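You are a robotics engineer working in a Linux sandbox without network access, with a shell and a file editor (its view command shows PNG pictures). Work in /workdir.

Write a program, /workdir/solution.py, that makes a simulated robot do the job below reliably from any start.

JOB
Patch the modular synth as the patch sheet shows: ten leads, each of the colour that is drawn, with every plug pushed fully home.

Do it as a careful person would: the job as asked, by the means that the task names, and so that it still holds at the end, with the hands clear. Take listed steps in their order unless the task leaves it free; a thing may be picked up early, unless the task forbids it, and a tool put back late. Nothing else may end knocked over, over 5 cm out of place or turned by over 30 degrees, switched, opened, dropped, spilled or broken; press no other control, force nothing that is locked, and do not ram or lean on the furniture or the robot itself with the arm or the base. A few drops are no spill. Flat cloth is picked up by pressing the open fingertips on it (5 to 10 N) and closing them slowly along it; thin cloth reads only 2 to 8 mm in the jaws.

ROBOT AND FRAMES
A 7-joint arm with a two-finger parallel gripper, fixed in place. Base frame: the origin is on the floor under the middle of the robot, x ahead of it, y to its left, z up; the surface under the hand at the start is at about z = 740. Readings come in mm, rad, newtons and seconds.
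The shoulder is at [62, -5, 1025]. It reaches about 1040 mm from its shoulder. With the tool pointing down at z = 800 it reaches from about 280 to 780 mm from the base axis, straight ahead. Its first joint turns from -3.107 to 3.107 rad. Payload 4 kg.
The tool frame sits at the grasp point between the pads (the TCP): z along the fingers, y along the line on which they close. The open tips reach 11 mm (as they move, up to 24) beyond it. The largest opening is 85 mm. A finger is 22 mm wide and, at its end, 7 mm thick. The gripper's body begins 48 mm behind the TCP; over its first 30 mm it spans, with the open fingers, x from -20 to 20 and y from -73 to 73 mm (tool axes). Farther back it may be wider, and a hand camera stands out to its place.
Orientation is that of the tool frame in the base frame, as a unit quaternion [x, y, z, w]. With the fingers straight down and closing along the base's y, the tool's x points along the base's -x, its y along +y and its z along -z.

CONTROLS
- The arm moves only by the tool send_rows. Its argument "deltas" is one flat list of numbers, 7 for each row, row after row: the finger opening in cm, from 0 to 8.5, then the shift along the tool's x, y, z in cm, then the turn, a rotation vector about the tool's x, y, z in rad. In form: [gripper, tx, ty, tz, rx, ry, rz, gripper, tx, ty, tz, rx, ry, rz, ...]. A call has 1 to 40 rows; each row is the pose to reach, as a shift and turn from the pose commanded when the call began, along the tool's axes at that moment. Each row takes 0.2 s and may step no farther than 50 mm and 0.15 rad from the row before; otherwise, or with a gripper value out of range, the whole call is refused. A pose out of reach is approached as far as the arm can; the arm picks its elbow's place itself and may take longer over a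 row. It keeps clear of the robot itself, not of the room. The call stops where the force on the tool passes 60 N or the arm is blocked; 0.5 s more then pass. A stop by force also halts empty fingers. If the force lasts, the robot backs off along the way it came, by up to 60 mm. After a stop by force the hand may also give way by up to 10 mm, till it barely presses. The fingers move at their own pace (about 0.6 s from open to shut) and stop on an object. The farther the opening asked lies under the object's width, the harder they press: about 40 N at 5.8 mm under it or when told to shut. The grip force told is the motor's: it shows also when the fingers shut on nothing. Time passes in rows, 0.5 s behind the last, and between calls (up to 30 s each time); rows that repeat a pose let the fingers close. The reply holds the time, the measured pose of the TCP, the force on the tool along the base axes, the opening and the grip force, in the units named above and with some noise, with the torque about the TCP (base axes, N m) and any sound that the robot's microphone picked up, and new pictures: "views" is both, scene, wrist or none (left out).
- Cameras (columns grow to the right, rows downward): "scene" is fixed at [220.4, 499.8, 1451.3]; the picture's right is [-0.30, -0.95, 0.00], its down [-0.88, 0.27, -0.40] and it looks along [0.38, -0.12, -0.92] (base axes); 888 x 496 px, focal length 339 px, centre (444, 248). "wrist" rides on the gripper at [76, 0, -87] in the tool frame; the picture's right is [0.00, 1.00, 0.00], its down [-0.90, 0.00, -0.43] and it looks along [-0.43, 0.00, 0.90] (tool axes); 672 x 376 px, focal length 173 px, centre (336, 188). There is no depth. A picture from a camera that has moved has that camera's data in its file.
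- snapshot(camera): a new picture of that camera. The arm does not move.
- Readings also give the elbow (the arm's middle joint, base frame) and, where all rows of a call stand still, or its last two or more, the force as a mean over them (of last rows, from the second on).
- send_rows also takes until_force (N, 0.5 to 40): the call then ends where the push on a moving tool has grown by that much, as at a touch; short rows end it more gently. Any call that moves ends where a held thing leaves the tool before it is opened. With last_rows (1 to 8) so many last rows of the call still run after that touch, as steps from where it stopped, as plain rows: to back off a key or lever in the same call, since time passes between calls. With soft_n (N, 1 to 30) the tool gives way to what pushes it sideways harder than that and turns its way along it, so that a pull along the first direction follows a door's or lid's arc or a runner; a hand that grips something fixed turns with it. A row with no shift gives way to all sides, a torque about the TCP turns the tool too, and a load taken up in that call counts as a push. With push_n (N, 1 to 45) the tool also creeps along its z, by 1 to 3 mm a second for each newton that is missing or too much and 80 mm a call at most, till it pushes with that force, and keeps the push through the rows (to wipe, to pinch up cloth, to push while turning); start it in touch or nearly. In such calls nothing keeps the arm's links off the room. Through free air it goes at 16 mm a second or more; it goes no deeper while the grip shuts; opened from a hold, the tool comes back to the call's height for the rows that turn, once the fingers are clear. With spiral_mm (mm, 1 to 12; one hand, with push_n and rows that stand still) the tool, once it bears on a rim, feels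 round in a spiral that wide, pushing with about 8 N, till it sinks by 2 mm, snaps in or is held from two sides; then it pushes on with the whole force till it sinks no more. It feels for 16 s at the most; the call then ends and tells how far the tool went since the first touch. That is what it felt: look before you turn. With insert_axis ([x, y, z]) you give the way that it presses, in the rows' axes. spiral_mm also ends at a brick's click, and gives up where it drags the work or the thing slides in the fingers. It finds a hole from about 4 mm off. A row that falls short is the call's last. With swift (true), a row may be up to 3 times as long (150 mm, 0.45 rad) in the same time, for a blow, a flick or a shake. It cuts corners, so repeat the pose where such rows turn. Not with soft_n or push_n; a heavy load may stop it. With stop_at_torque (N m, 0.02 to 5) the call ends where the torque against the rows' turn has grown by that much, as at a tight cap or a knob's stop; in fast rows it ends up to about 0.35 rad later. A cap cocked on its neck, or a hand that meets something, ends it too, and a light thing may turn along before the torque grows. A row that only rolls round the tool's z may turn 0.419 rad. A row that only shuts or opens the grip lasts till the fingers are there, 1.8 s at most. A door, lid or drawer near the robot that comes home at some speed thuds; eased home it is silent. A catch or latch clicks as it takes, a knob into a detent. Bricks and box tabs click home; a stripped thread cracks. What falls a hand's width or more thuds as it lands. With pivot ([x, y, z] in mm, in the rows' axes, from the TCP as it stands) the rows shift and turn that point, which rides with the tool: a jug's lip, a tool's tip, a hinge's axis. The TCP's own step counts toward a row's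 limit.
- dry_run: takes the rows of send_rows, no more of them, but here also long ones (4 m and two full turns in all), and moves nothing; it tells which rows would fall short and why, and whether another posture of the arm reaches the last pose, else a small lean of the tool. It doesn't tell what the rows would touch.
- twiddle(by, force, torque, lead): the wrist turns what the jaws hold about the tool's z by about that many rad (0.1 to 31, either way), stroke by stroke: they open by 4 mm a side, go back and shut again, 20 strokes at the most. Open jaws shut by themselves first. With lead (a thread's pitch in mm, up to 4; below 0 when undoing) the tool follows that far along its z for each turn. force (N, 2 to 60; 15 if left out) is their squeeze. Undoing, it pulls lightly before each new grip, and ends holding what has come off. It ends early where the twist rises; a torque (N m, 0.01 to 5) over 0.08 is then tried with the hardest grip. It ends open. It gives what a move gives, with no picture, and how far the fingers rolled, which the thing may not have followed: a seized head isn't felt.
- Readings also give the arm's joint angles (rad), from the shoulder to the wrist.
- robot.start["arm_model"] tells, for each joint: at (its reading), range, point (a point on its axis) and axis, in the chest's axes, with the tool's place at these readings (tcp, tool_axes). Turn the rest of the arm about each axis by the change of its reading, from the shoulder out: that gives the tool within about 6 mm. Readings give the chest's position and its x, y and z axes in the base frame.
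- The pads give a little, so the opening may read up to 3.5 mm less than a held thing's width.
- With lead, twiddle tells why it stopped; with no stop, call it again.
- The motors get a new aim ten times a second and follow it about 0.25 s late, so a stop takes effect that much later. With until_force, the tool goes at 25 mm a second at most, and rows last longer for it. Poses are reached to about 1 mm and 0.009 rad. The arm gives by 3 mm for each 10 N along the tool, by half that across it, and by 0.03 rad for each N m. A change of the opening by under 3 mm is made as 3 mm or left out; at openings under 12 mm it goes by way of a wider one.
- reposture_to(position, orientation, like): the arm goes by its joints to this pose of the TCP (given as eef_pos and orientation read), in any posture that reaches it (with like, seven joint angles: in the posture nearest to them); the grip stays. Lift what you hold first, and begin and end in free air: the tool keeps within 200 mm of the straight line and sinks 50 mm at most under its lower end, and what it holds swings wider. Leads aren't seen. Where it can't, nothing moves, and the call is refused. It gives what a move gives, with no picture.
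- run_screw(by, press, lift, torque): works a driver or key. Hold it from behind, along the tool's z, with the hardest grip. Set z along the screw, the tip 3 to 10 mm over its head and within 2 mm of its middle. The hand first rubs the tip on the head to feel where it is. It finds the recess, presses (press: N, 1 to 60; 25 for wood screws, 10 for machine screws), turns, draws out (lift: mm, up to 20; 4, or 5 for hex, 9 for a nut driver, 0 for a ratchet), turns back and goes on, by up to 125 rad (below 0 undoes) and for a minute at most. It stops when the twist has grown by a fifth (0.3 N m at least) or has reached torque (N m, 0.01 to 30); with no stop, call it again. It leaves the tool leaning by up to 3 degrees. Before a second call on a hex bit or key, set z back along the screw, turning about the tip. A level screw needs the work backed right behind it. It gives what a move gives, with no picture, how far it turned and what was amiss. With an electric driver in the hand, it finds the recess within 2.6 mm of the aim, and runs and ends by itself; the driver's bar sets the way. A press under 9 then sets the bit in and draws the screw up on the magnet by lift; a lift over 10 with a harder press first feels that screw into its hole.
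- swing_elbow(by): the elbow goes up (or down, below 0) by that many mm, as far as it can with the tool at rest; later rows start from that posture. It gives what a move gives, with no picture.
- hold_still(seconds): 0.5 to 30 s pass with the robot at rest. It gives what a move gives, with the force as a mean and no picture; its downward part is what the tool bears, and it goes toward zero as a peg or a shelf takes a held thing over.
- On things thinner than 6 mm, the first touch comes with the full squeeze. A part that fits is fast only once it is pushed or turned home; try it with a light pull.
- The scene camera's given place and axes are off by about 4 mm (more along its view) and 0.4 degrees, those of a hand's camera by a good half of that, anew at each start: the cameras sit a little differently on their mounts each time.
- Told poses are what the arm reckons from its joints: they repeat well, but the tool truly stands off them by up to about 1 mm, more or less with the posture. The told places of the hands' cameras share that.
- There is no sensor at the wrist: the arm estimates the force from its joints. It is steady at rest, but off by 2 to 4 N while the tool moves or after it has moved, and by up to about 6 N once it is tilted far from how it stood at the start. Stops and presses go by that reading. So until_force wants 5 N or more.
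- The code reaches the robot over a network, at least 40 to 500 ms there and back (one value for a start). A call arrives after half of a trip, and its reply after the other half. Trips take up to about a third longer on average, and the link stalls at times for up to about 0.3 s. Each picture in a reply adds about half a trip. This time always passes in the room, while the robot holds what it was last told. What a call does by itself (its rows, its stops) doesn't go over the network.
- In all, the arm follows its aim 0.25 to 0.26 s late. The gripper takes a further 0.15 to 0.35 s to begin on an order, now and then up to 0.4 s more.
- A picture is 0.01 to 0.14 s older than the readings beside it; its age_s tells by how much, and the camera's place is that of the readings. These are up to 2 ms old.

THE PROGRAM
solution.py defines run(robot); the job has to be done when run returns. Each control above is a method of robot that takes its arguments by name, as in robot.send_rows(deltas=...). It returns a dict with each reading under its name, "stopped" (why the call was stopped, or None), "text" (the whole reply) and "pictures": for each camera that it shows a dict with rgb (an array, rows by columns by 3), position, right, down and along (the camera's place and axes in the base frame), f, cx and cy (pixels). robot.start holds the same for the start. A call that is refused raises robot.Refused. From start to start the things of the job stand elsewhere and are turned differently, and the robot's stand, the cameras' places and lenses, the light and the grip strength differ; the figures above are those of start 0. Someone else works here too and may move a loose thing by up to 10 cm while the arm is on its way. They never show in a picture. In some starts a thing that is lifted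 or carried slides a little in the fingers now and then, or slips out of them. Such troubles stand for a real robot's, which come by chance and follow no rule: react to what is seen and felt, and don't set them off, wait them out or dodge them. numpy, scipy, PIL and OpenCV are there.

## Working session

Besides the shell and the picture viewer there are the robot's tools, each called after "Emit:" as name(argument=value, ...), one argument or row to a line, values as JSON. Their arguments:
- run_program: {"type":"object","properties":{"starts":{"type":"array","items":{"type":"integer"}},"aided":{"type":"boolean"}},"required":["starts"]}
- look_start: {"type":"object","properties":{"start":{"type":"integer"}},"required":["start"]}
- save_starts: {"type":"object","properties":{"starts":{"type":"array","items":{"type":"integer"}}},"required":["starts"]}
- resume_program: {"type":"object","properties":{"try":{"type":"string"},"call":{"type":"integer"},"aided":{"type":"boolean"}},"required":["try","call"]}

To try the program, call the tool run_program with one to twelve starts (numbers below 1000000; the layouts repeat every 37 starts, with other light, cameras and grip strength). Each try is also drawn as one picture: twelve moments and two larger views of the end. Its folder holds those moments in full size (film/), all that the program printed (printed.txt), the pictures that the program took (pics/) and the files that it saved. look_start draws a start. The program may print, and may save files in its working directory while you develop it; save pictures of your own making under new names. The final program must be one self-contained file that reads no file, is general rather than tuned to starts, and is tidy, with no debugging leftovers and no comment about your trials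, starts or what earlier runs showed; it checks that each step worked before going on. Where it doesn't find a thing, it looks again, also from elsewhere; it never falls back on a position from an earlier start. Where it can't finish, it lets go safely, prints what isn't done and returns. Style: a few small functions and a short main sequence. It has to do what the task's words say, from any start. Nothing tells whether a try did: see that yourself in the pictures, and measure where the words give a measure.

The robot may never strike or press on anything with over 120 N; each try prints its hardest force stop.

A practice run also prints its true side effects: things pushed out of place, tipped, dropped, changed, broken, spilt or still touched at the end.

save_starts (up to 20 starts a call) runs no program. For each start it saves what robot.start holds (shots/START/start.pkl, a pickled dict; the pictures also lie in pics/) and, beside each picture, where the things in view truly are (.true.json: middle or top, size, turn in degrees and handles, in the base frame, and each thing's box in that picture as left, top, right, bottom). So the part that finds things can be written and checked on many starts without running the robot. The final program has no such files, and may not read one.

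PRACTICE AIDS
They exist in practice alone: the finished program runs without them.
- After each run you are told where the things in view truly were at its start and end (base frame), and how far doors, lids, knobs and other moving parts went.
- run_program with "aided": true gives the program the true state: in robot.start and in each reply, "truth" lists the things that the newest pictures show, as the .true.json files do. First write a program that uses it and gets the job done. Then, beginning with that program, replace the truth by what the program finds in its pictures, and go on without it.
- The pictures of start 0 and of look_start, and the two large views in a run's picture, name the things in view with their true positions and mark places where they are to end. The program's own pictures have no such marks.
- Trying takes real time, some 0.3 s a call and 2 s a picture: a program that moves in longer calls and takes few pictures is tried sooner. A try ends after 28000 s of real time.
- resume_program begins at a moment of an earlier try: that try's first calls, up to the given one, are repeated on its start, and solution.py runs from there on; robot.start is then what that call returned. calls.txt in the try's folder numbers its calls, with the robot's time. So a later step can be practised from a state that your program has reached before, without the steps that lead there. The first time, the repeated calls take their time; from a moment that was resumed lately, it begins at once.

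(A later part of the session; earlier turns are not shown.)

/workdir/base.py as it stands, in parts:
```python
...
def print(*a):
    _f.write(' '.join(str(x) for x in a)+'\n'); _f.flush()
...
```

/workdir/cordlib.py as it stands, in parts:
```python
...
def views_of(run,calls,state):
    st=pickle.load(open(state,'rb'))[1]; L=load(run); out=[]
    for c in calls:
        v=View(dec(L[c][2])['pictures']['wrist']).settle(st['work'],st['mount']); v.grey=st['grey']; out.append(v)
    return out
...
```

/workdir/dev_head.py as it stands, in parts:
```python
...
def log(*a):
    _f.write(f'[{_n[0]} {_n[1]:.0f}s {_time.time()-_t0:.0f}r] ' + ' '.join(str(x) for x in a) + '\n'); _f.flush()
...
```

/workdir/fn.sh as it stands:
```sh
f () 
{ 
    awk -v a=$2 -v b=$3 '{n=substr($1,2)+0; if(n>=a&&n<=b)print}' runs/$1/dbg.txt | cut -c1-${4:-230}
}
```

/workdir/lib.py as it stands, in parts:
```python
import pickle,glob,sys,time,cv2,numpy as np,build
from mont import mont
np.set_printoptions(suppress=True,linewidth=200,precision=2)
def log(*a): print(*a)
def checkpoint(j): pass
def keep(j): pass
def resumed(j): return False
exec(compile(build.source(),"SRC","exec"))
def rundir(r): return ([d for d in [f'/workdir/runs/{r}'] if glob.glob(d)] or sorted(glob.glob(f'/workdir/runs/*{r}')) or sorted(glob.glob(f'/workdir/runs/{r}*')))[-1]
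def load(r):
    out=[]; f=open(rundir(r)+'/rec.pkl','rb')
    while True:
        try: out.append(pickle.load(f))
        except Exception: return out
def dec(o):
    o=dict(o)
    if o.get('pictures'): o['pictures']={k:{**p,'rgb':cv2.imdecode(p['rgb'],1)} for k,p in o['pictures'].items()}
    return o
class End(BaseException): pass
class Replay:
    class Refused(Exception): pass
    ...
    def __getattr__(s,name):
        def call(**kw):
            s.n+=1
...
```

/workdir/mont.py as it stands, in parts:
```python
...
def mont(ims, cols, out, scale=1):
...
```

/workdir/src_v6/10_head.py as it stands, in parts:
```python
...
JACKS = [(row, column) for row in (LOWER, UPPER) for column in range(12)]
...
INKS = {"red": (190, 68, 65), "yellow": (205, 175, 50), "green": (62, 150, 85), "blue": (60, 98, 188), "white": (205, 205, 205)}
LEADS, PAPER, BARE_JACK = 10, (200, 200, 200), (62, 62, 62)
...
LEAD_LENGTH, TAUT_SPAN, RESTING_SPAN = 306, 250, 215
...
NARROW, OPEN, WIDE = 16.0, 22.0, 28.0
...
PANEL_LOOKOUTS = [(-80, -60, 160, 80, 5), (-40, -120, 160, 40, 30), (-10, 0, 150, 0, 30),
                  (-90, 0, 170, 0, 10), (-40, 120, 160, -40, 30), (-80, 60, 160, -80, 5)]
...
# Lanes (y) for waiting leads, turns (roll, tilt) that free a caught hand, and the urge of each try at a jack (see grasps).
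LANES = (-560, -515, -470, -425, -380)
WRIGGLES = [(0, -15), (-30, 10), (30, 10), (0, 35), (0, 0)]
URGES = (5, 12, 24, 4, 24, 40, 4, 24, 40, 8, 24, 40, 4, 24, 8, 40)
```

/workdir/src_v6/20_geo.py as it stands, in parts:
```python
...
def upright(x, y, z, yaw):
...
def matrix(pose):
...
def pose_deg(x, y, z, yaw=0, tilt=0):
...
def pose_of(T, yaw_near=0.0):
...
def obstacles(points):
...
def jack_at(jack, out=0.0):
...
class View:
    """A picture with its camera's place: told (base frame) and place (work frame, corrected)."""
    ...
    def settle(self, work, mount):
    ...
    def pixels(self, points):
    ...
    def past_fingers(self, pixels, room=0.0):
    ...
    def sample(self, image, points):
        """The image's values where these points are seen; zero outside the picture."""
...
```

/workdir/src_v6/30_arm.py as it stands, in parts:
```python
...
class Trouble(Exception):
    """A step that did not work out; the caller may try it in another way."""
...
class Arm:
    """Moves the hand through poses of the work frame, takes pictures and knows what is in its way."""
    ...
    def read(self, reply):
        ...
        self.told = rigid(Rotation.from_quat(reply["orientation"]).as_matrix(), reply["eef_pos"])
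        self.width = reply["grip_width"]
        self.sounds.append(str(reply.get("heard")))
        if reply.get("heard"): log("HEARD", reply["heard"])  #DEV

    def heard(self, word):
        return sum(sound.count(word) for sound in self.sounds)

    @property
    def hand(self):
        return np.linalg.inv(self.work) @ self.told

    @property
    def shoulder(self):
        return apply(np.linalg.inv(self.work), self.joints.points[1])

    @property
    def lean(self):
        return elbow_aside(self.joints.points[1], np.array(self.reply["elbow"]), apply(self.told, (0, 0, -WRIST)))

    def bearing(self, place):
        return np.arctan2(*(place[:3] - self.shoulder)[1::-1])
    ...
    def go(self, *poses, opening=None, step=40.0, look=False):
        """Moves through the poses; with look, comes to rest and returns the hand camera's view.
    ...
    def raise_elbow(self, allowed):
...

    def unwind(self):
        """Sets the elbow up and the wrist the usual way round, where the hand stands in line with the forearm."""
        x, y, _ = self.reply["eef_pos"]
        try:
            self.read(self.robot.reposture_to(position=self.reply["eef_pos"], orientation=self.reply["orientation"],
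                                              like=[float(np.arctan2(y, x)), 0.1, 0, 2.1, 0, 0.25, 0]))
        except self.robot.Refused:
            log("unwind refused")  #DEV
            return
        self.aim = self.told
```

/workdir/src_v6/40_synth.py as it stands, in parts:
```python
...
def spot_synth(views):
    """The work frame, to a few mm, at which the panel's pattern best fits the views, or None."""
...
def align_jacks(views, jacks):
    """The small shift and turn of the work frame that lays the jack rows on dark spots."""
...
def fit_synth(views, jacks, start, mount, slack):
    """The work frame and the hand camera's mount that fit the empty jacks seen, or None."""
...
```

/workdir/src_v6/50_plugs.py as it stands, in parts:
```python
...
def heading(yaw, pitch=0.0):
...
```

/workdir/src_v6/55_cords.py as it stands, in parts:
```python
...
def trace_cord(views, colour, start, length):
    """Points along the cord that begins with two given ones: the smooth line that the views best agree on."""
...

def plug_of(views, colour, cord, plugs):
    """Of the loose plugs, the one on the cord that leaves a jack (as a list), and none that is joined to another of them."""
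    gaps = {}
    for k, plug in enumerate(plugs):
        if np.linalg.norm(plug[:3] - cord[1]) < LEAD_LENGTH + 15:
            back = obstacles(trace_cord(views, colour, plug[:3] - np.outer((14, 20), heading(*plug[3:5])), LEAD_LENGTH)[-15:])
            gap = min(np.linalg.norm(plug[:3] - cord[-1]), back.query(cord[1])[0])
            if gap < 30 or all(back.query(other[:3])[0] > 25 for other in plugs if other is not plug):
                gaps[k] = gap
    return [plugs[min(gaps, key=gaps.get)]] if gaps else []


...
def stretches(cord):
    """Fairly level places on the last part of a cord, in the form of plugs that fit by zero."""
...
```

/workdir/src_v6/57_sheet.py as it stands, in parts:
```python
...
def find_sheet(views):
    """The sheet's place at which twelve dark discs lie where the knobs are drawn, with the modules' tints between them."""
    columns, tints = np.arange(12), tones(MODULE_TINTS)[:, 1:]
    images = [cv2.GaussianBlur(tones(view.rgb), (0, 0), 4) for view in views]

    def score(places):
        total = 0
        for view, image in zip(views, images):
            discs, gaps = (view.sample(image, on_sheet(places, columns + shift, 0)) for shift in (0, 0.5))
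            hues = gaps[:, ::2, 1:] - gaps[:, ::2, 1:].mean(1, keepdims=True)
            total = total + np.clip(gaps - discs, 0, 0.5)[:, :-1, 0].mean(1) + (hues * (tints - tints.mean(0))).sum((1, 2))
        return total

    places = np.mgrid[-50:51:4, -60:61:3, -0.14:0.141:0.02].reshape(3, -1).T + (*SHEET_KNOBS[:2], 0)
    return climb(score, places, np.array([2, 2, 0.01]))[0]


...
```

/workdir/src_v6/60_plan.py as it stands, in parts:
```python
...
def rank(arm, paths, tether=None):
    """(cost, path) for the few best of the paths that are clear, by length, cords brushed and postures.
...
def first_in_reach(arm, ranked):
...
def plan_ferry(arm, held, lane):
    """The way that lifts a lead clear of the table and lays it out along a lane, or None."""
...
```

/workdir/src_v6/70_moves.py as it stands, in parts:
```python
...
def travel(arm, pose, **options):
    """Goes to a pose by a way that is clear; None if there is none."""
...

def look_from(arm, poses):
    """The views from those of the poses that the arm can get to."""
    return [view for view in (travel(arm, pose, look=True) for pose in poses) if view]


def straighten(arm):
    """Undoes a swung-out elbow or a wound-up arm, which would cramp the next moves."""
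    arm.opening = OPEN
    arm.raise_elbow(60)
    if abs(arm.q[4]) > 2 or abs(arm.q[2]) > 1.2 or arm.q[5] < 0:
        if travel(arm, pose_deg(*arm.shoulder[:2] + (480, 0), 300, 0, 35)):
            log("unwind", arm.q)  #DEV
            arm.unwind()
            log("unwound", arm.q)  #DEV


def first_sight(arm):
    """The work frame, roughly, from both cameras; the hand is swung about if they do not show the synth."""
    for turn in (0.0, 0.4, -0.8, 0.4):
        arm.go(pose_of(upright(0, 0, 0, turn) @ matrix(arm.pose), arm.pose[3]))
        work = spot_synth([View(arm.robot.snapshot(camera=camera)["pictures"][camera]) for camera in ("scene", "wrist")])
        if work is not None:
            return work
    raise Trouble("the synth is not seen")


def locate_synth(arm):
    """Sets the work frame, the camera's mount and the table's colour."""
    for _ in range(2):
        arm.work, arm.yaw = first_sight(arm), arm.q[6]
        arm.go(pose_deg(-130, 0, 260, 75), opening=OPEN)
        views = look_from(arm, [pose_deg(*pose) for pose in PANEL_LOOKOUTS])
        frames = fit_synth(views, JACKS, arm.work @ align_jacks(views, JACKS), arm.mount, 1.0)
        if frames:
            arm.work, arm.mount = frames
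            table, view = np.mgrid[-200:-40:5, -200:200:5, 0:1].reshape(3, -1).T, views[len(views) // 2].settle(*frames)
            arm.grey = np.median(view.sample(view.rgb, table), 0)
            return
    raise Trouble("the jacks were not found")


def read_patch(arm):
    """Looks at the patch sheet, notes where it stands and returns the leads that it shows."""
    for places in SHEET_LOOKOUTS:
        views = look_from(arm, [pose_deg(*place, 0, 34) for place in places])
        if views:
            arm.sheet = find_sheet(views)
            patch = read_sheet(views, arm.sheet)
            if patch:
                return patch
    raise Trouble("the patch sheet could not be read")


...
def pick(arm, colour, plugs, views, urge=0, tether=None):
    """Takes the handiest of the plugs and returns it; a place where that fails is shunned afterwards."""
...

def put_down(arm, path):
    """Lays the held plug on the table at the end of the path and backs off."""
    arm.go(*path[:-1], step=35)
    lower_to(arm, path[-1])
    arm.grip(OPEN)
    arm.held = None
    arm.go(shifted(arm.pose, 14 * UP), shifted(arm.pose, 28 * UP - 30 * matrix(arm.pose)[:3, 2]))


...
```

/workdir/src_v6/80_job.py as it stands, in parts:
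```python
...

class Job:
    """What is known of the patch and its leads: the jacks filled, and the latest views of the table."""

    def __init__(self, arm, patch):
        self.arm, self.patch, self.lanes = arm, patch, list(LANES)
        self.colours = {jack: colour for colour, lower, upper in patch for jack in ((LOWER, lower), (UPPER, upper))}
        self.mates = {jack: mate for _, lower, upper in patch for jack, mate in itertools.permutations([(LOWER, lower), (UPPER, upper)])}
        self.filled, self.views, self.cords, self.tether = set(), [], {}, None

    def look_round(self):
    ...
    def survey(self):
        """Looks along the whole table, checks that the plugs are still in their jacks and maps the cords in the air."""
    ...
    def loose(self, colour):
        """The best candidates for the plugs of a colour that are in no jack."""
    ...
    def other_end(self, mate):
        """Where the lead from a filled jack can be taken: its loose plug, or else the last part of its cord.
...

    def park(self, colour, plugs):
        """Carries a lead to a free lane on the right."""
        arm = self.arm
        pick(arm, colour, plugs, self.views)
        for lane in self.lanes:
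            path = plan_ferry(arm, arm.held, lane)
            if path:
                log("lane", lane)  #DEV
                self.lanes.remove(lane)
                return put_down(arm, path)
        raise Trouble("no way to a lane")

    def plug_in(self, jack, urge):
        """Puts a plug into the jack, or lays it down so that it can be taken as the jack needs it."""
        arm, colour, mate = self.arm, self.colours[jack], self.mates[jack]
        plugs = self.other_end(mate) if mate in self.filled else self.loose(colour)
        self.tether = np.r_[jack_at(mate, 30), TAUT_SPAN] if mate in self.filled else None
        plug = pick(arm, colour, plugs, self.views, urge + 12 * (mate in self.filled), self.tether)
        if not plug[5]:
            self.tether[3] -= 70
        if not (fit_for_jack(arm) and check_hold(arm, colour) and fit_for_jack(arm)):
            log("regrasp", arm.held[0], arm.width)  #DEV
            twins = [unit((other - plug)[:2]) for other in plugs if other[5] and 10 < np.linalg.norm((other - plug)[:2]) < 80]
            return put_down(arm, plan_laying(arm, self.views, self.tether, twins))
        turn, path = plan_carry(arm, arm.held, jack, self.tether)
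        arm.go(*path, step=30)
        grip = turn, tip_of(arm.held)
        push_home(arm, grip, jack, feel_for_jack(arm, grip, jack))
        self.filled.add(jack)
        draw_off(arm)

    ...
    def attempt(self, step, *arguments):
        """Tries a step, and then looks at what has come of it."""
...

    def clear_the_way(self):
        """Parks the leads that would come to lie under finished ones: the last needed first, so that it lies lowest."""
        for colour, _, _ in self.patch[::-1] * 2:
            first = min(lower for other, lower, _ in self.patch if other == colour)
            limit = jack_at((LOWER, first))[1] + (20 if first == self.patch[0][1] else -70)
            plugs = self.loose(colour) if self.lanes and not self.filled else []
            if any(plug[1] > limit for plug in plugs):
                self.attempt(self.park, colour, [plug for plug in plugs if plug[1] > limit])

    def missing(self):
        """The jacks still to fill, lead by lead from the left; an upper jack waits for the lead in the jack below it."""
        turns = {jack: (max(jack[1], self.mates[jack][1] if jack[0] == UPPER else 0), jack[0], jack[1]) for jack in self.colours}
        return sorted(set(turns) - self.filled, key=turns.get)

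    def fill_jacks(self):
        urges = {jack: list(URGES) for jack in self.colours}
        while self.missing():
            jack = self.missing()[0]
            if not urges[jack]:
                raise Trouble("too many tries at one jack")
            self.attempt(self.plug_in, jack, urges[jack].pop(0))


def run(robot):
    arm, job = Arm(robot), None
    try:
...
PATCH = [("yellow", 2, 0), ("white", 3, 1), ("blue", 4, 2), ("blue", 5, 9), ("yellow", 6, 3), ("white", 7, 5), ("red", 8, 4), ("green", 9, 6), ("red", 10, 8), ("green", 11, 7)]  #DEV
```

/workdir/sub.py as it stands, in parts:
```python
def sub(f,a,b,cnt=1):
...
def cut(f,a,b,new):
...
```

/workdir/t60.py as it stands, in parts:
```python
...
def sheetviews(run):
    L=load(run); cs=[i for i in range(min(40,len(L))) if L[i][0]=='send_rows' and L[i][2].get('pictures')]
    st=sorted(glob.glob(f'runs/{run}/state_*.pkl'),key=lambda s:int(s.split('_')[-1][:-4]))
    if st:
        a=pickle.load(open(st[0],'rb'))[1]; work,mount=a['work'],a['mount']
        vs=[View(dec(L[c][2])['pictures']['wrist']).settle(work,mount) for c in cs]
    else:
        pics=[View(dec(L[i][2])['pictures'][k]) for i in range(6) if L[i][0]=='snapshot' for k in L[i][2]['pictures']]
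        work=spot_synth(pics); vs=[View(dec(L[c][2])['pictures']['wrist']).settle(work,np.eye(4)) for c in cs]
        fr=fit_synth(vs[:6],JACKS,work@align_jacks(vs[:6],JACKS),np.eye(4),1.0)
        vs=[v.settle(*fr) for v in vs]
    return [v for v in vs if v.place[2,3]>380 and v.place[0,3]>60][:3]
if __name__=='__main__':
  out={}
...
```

View /workdir/start0/pics/000_scene.png

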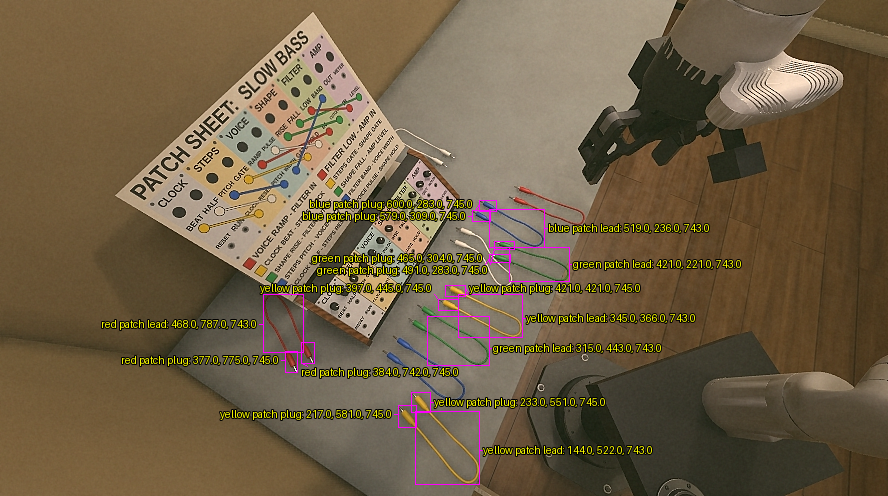

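```bash
cd /workdir && python3 - <<'E'
from cordlib import *
L=load('022_start54')
print([i for i in range(880,945) if L[i][2].get('pictures')])
E
. ./fn.sh; f 022_start54 895 942 200; cat > top.py <<'E'
from cordlib import *
# top.py run/state ... : rectified top view from the survey before a step
def top(run,state,s=1.0,z=4,x0=-260,x1=170,y0=-680,y1=380):
    L=load(run); cs=[i for i in range(state+1) if L[i][2].get('pictures')][-6:]
    import glob
    st=min(glob.glob(f'runs/{run}/state_*.pkl'),key=lambda f:abs(int(f.split('_')[-1][:-4])-state))
    vs=views_of(run,cs,st)
    X,Y=np.meshgrid(np.arange(x1,x0,-1/s),np.arange(y1,y0,-1/s),indexing='ij'); P=np.dstack([X,Y,X*0+z])
    best=np.full(X.shape,1e9); out=np.zeros((*X.shape,3),np.uint8)
    for v in vs:
        px=v.pixels(P); ok=v.past_fingers(px,6)&(px>0).all(-1)&(px<(671,375)).all(-1)
        d=np.where(ok,np.linalg.norm(P-v.place[:3,3],axis=-1),1e9); im=v.sample(v.rgb,P); m=d<best; out[m]=im[m]; best=np.minimum(best,d)
    out=out[...,::-1].copy(); cv2.putText(out,f'{run[4:]} {state}',(5,18),0,.6,(255,0,255),2)
    for y in range(-600,400,100): cv2.putText(out,str(y),(int((y1-y)*s)-12,out.shape[0]-4),0,.35,(255,255,255))
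    return out
if __name__=='__main__':
    ims=[top(a.split('/')[0],int(a.split('/')[1]),0.75) for a in sys.argv[2:]]
    mont(ims,int(sys.argv[1]),'v/a.png',1.0)
E
python3 top.py 2 022_start54/34 022_start54/197 022_start54/737 022_start54/902 022_start54/942 022_start22/410
```

```text
[880, 892, 894, 896, 898, 900, 902, 905, 907, 915, 932, 934, 936, 938, 940, 942, 944]
[902 1812s 2208r] fit [ 0.48 -0.2   0.    0.17] 45 0.15
[902 1812s 2210r] STEP green (0, 9) [ 0.13  0.5  -0.03  1.52 -0.08  1.    0.61]
[902 1812s 2210r] loose green [  76.82 -472.66    7.07   -0.25    0.68] [  33.74 -483.48    7.65    1.1     0.65] [-183.12 -510.42    6.44   -2.54    0.64] [-182.33 -560.46    8.65    2.94    0.53]
[907 1824s 2219r] swing 120 [-0.57  1.24 -0.68  1.13 -0.27  1.04  2.42]
[909 1828s 2220r] close [  33.74 -483.48    7.65    1.1    -0.07    0.65] 2 [  33.74 -483.67    6.94    1.04    0.1     0.68] [  33.82 -483.59    6.8     1.04    0.08    0.68]
[910 1828s 2221r] grasp [ 0. 48.] 0 8 
[912 1832s 2222r] lowered False [-0.18 -0.27  0.7 ] [ 1.53 -2.33 -0.5 ]
[915 1838s 2229r] held [ 0.87 -0.79 -0.01] 0.74 10.8
[918 1861s 2261r] HEARD thud, thud
[921 1877s 2279r] poke [ 0.  -0.4] [-0.61 -2.08  5.05] 5.9 False 10.8
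[922 1880s 2284r] push [-0.68 -0.21 10.36] 3.5 None 10.8
[927 1888s 2294r] HEARD snap
[927 1888s 2294r] push [-0.14 -0.12 18.62] 19.2 snap 10.8
[942 1911s 2310r] fit [ 0.5  -0.21 -0.    0.  ] 39 0.13
[942 1911s 2312r] STEP green (1, 6) [ 1.64  0.67  0.2   1.22 -0.03  1.17 -0.74]
[942 1911s 2312r] end [-298.06 -131.37    1.61]
[942 1911s 2312r] loose green [  -2.18 -529.46    7.09   -1.08    0.62] [-189.72 -496.58    5.8    -2.35    0.61]
```

View /workdir/v/a.png

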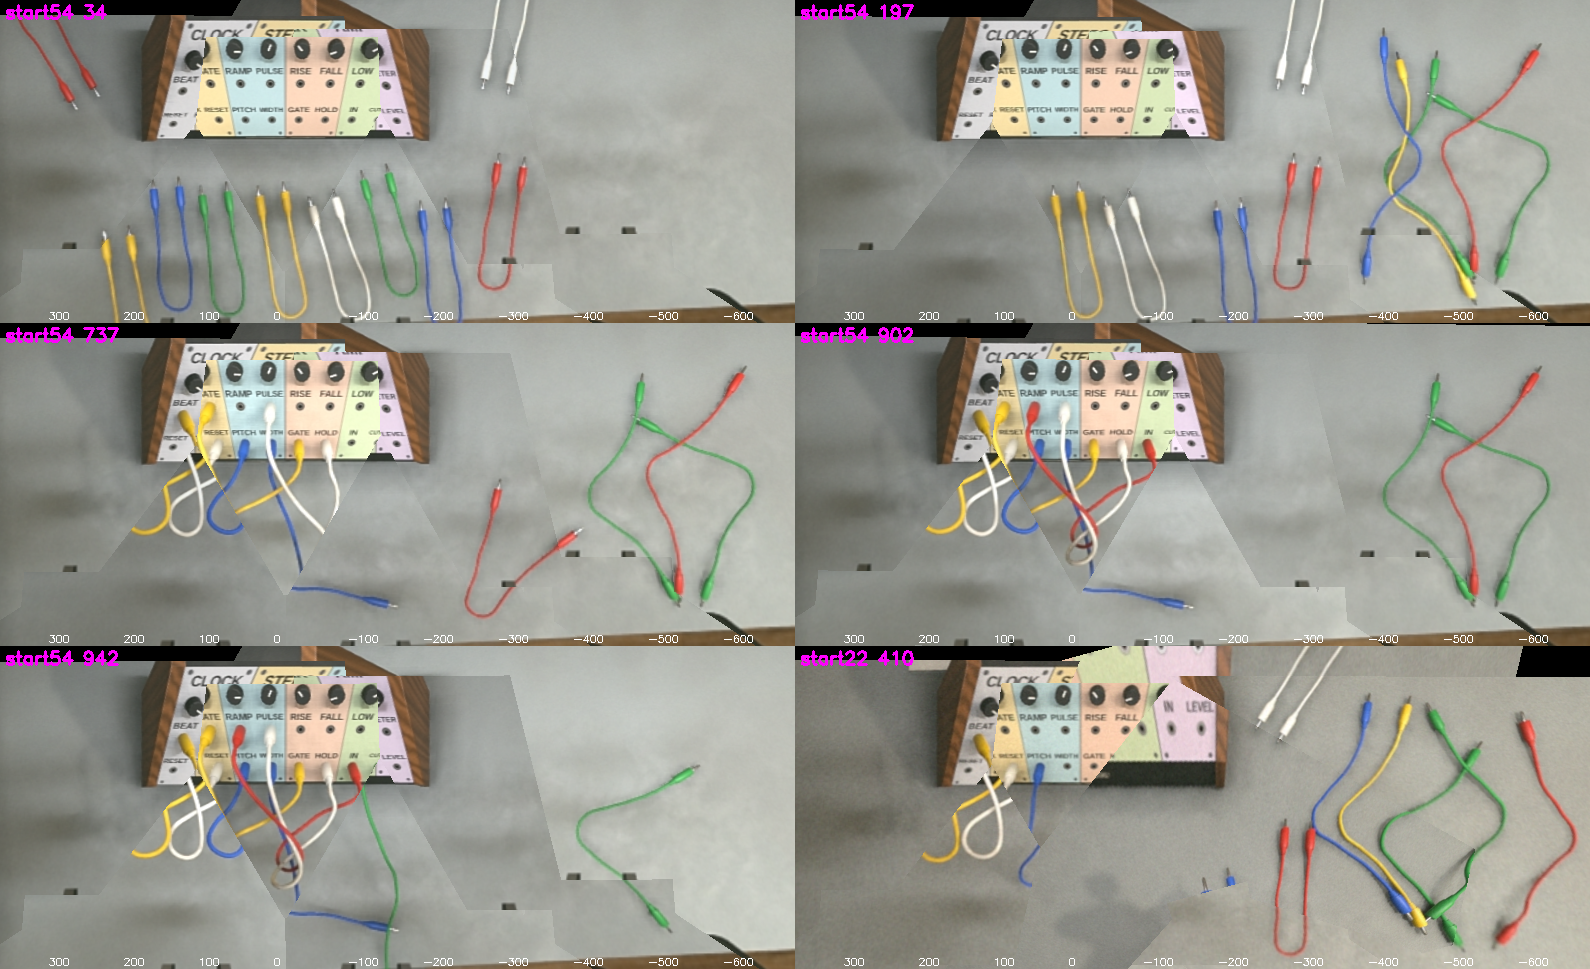

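```bash
cd /workdir && cat > t62.py <<'E'
from top import *
import re
ims=[]
for d in sorted(glob.glob('runs/02[12]_*')):
    run=d.split('/')[1]; t=open(d+'/dbg.txt').read()
    m=re.search(r'\[(\d+) .*STEP red \(0, 8\)',t)
    if m: ims.append(top(run,int(m[1]),0.48,y0=-660,y1=120,x1=150))
mont(ims,4,'v/a.png',1.0)
E
python3 t62.py
```

```text
(no output)
```

View /workdir/v/a.png

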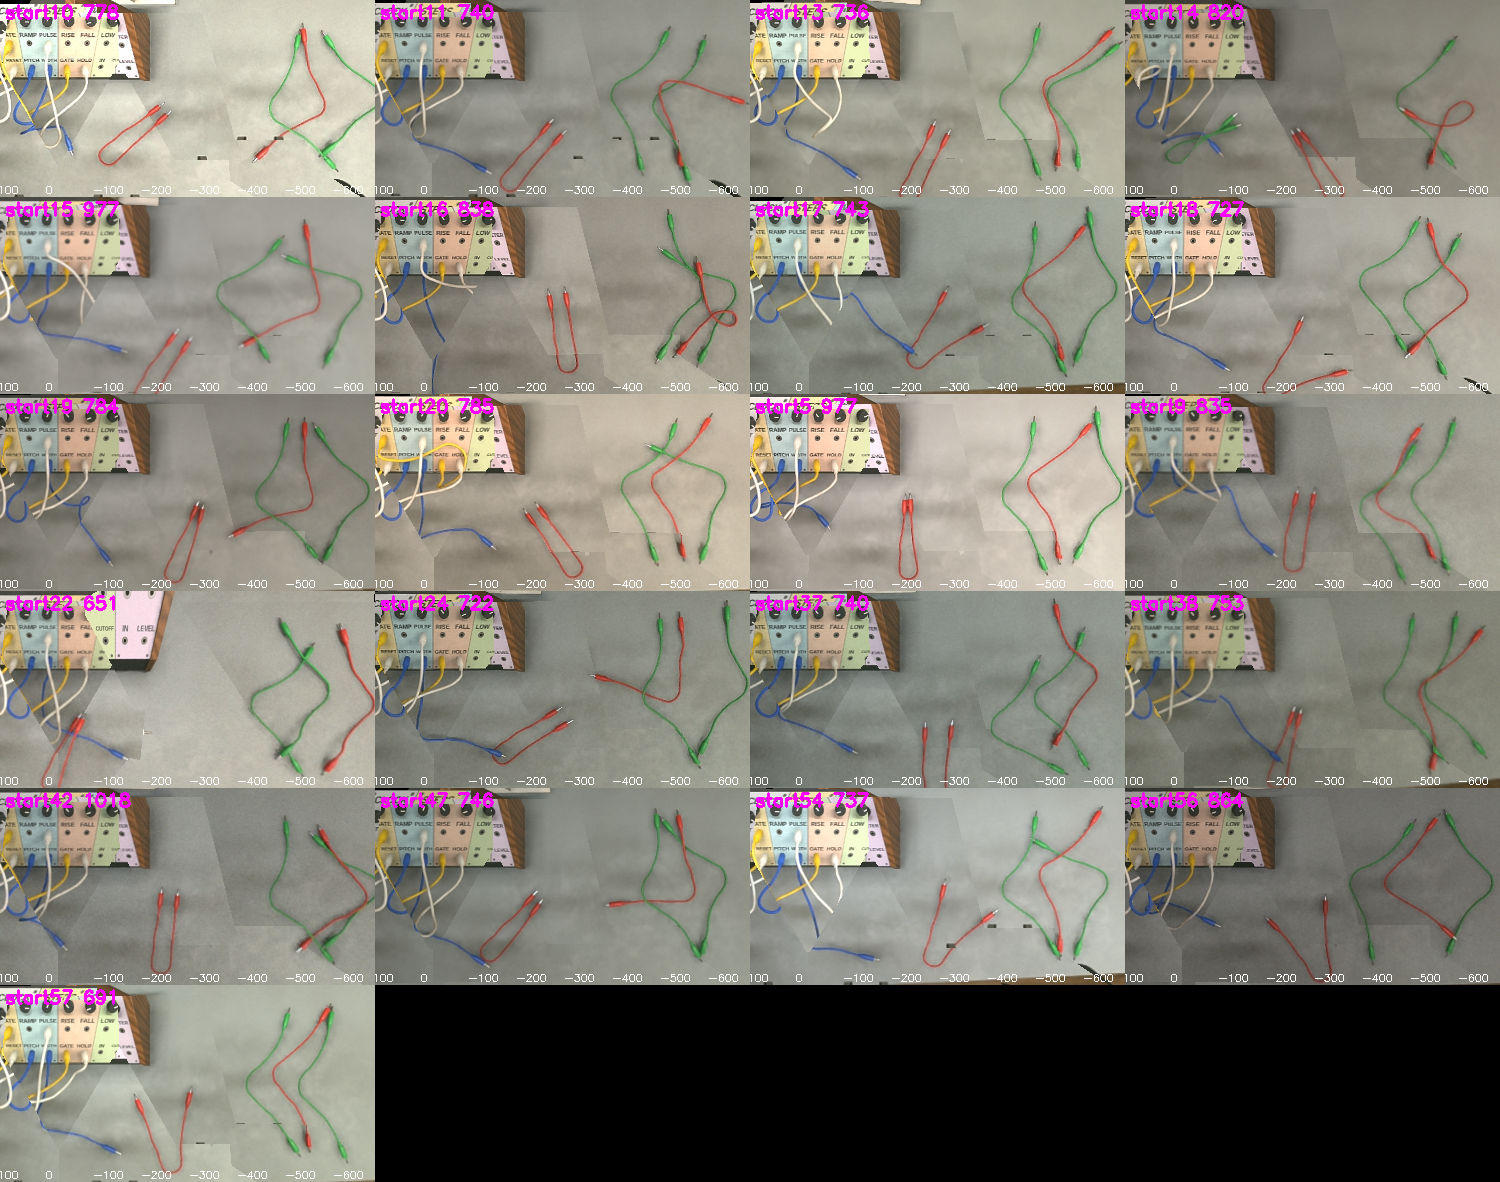

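```bash
cd /workdir && cat > e1.py <<'E'
from sub import *
sub('10','''LANES = (-560, -515, -470, -425, -380)''','''LANES = (-560, -520, -480, -440, -400, -360, -320)''')
cut('30','    def unwind(self):',None,'''    def unwind(self):
        """Goes by its joints to a pose in free air, with the elbow up and the wrist the usual way round."""
        rest = self.work @ matrix(self.rest)
        like = [float(np.arctan2(rest[1, 3], rest[0, 3])), 0.1, 0, 2.1, 0, 0.25, 0]
        with contextlib.suppress(self.robot.Refused):
            self.read(self.robot.reposture_to(position=rest[:3, 3].tolist(), orientation=Rotation.from_matrix(rest[:3, :3]).as_quat().tolist(), like=like))
            self.aim, self.yaw = self.told, 0.0
        log("unwound", self.q, self.reply["stopped"], self.pose)  #DEV
''')
sub('30','''    @property
    def lean(self):''','''    @property
    def rest(self):
        return pose_deg(*self.shoulder[:2] + (480, 0), 300, 0, 35)

    @property
    def lean(self):''')
sub('57','np.mgrid[-50:51:4, -60:61:3, -0.14:0.141:0.02]','np.mgrid[-50:91:4, -141:142:3, -0.21:0.211:0.03]')
cut('70','def look_from','def read_patch','''def look_from(arm, poses):
    """The views from those of the poses that the arm can get to; it gives up only where a cord may have caught it."""
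    views = []
    for pose in poses:
        try:
            views.append(travel(arm, pose, look=True))
        except Trouble:
            if arm.cords.n > 1:
                raise
    return [view for view in views if view]


def straighten(arm):
    """Undoes a swung-out elbow or a wound-up arm, which would cramp the next moves."""
    arm.opening = OPEN
    arm.raise_elbow(60)
    if (abs(arm.q[4]) > 2 or abs(arm.q[2]) > 1.2 or arm.q[5] < 0) and travel(arm, arm.rest):
        arm.unwind()


def first_sight(arm):
    """The work frame, roughly, from both cameras; the hand is swung about if they do not show the synth."""
    for turn in (0.4, -0.8, 0.4, 0.0):
        work = spot_synth([View(arm.robot.snapshot(camera=camera)["pictures"][camera]) for camera in ("scene", "wrist")])
        if work is not None:
            return work
        with contextlib.suppress(Trouble):
            arm.go(pose_of(upright(0, 0, 0, turn) @ matrix(arm.pose), arm.pose[3]))
    raise Trouble("the synth is not seen")


def locate_synth(arm):
    """Sets the work frame, the camera's mount and the table's colour."""
    for _ in range(3):
        arm.work, arm.yaw, arm.opening = first_sight(arm), arm.q[6], OPEN
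        arm.unwind()
        views = look_from(arm, [pose_deg(*pose) for pose in PANEL_LOOKOUTS])
        frames = len(views) > 3 and fit_synth(views, JACKS, arm.work @ align_jacks(views, JACKS), arm.mount, 1.0)
        if frames:
            arm.work, arm.mount = frames
            table, view = np.mgrid[-200:-40:5, -200:200:5, 0:1].reshape(3, -1).T, views[len(views) // 2].settle(*frames)
            arm.grey = np.median(view.sample(view.rgb, table), 0)
            return
    raise Trouble("the jacks were not found")


''')
sub('70','''def put_down(arm, path):''','''def peel(arm):
    """Lifts the held lead off those that lie under it, so that it will not plough through them."""
    ways = [[np.r_[x, arm.pose[1], 280, arm.pose[3:] * (1, 1, tilt)]] for x in (-110, -150) for tilt in (1, 0.6, 0.2)]
    path = first_in_reach(arm, rank(arm, ways))
    log("peel", path)  #DEV
    arm.go(*path or [])


def put_down(arm, path):''')
sub('50','''def plug_of(views''','''def cord_of(views, colour, plug, length):
    return trace_cord(views, colour, plug[:3] - np.outer((14, 20), heading(*plug[3:5])), length)


def plug_of(views''') if 'def plug_of' in open('src/50_plugs.py').read() else sub('55','''def plug_of(views''','''def cord_of(views, colour, plug, length):
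    return trace_cord(views, colour, plug[:3] - np.outer((14, 20), heading(*plug[3:5])), length)


def plug_of(views''')
sub('55','obstacles(trace_cord(views, colour, plug[:3] - np.outer((14, 20), heading(*plug[3:5])), LEAD_LENGTH)[-15:])','obstacles(cord_of(views, colour, plug, LEAD_LENGTH)[-15:])')
sub('80','''        self.filled, self.views, self.cords, self.tether = set(), [], {}, None
''','''        self.filled, self.views, self.cords, self.buried, self.tether = set(), [], {}, {}, None
''')
cut('80','    def park(self','        if not (fit_for_jack','''    def handles(self, colour, plugs, tries):
        """Where a loose lead can be taken: at the plugs and, after some tries, by the cord behind the leftmost two."""
        leftmost = sorted(plugs, key=lambda plug: plug[1])[-2:] if tries > 1 else []
        return plugs + [place for plug in leftmost for place in stretches(cord_of(self.views, colour, plug, 150)[::-1])]

    def uppermost(self, colour, tries):
        """The loose plugs of a colour, at first without those of a lead that was parked under others."""
        plugs = self.loose(colour)
        for place in self.buried.get(colour, []) if len(plugs) > 2 and tries < 4 else []:
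            gaps = [np.linalg.norm(plug[:3] - place[:3]) for plug in plugs]
            plugs = [plug for plug, gap in zip(plugs, gaps) if gap > min(*gaps, 30)]
        return plugs

    def park(self, colour, plugs, tries):
        """Carries a lead to a free lane on the right."""
        arm = self.arm
        self.buried[colour] = [plug for plug in self.loose(colour) if lies_aside(plug)]
        pick(arm, colour, self.handles(colour, plugs, tries), self.views)
        for lane in self.lanes:
            path = plan_ferry(arm, arm.held, lane)
            if path:
                log("lane", lane)  #DEV
                put_down(arm, path)
                return self.lanes.remove(lane)
        raise Trouble("no way to a lane")

    def plug_in(self, jack, tries):
        """Puts a plug into the jack, or lays it down so that it can be taken as the jack needs it."""
        arm, colour, mate = self.arm, self.colours[jack], self.mates[jack]
        if mate in self.filled:
            plugs, self.tether = self.other_end(mate), np.r_[jack_at(mate, 30), TAUT_SPAN]
            plug = pick(arm, colour, plugs, self.views, URGES[tries] + 12, self.tether)
            self.tether[3] -= 70 * (not plug[5])
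        else:
            plugs, self.tether = self.handles(colour, self.uppermost(colour, tries), tries), None
            plug = pick(arm, colour, plugs, self.views, URGES[tries])
            if plug[1] < LANES[-1]:
                peel(arm)
''')
cut('80','    def clear_the_way','    def missing','''    def clear_the_way(self):
        """Parks the leads that are in the way of the first three: the last needed first, so that it lies lowest."""
        for k in range(LEADS - 1, 2, -1):
            colour, free = self.patch[k][0], len(self.lanes)
            staying = 2 * sum(other == colour for other, _, _ in self.patch[:k])
            for tries in range(4):
                plugs = sorted((plug for plug in self.loose(colour) if not lies_aside(plug)), key=lambda plug: plug[1])[staying:]
                if plugs:
                    self.attempt(self.park, colour, plugs, tries)
                if not plugs or len(self.lanes) < free:
                    break

''')
cut('80','    def fill_jacks','def run','''    def fill_jacks(self):
        tries = dict.fromkeys(self.colours, 0)
        while self.missing():
            jack = self.missing()[0]
            if tries[jack] == len(URGES):
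                raise Trouble("too many tries at one jack")
            self.attempt(self.plug_in, jack, tries[jack])
            tries[jack] += 1


''')
sub('80','''class Job:''','''def lies_aside(plug):
    """Whether a plug is in the lanes or beside the synth on the right, where it is in no lead's way."""
    return plug[1] < (-200 if plug[0] > 10 else -345)


class Job:''')
E
python3 e1.py && python3 build.py dev && cat > m_setup.py <<'E'
def run(robot):
    arm = Arm(robot)
    try:
        locate_synth(arm)
        job = Job(arm, read_patch(arm))
        job.survey()
        log("RESULT", job.patch == PATCH, len(job.views), arm.q, arm.shoulder.round(), {c: [(int(p[0]), int(p[1])) for p in job.loose(c)] for c in ("red", "white")}, [len(job.loose(c)) for c in INKS])
    except Trouble as t:
        log("RESULT", t)
E
python3 build.py dev m_setup.py
```

```text
(no output)
```

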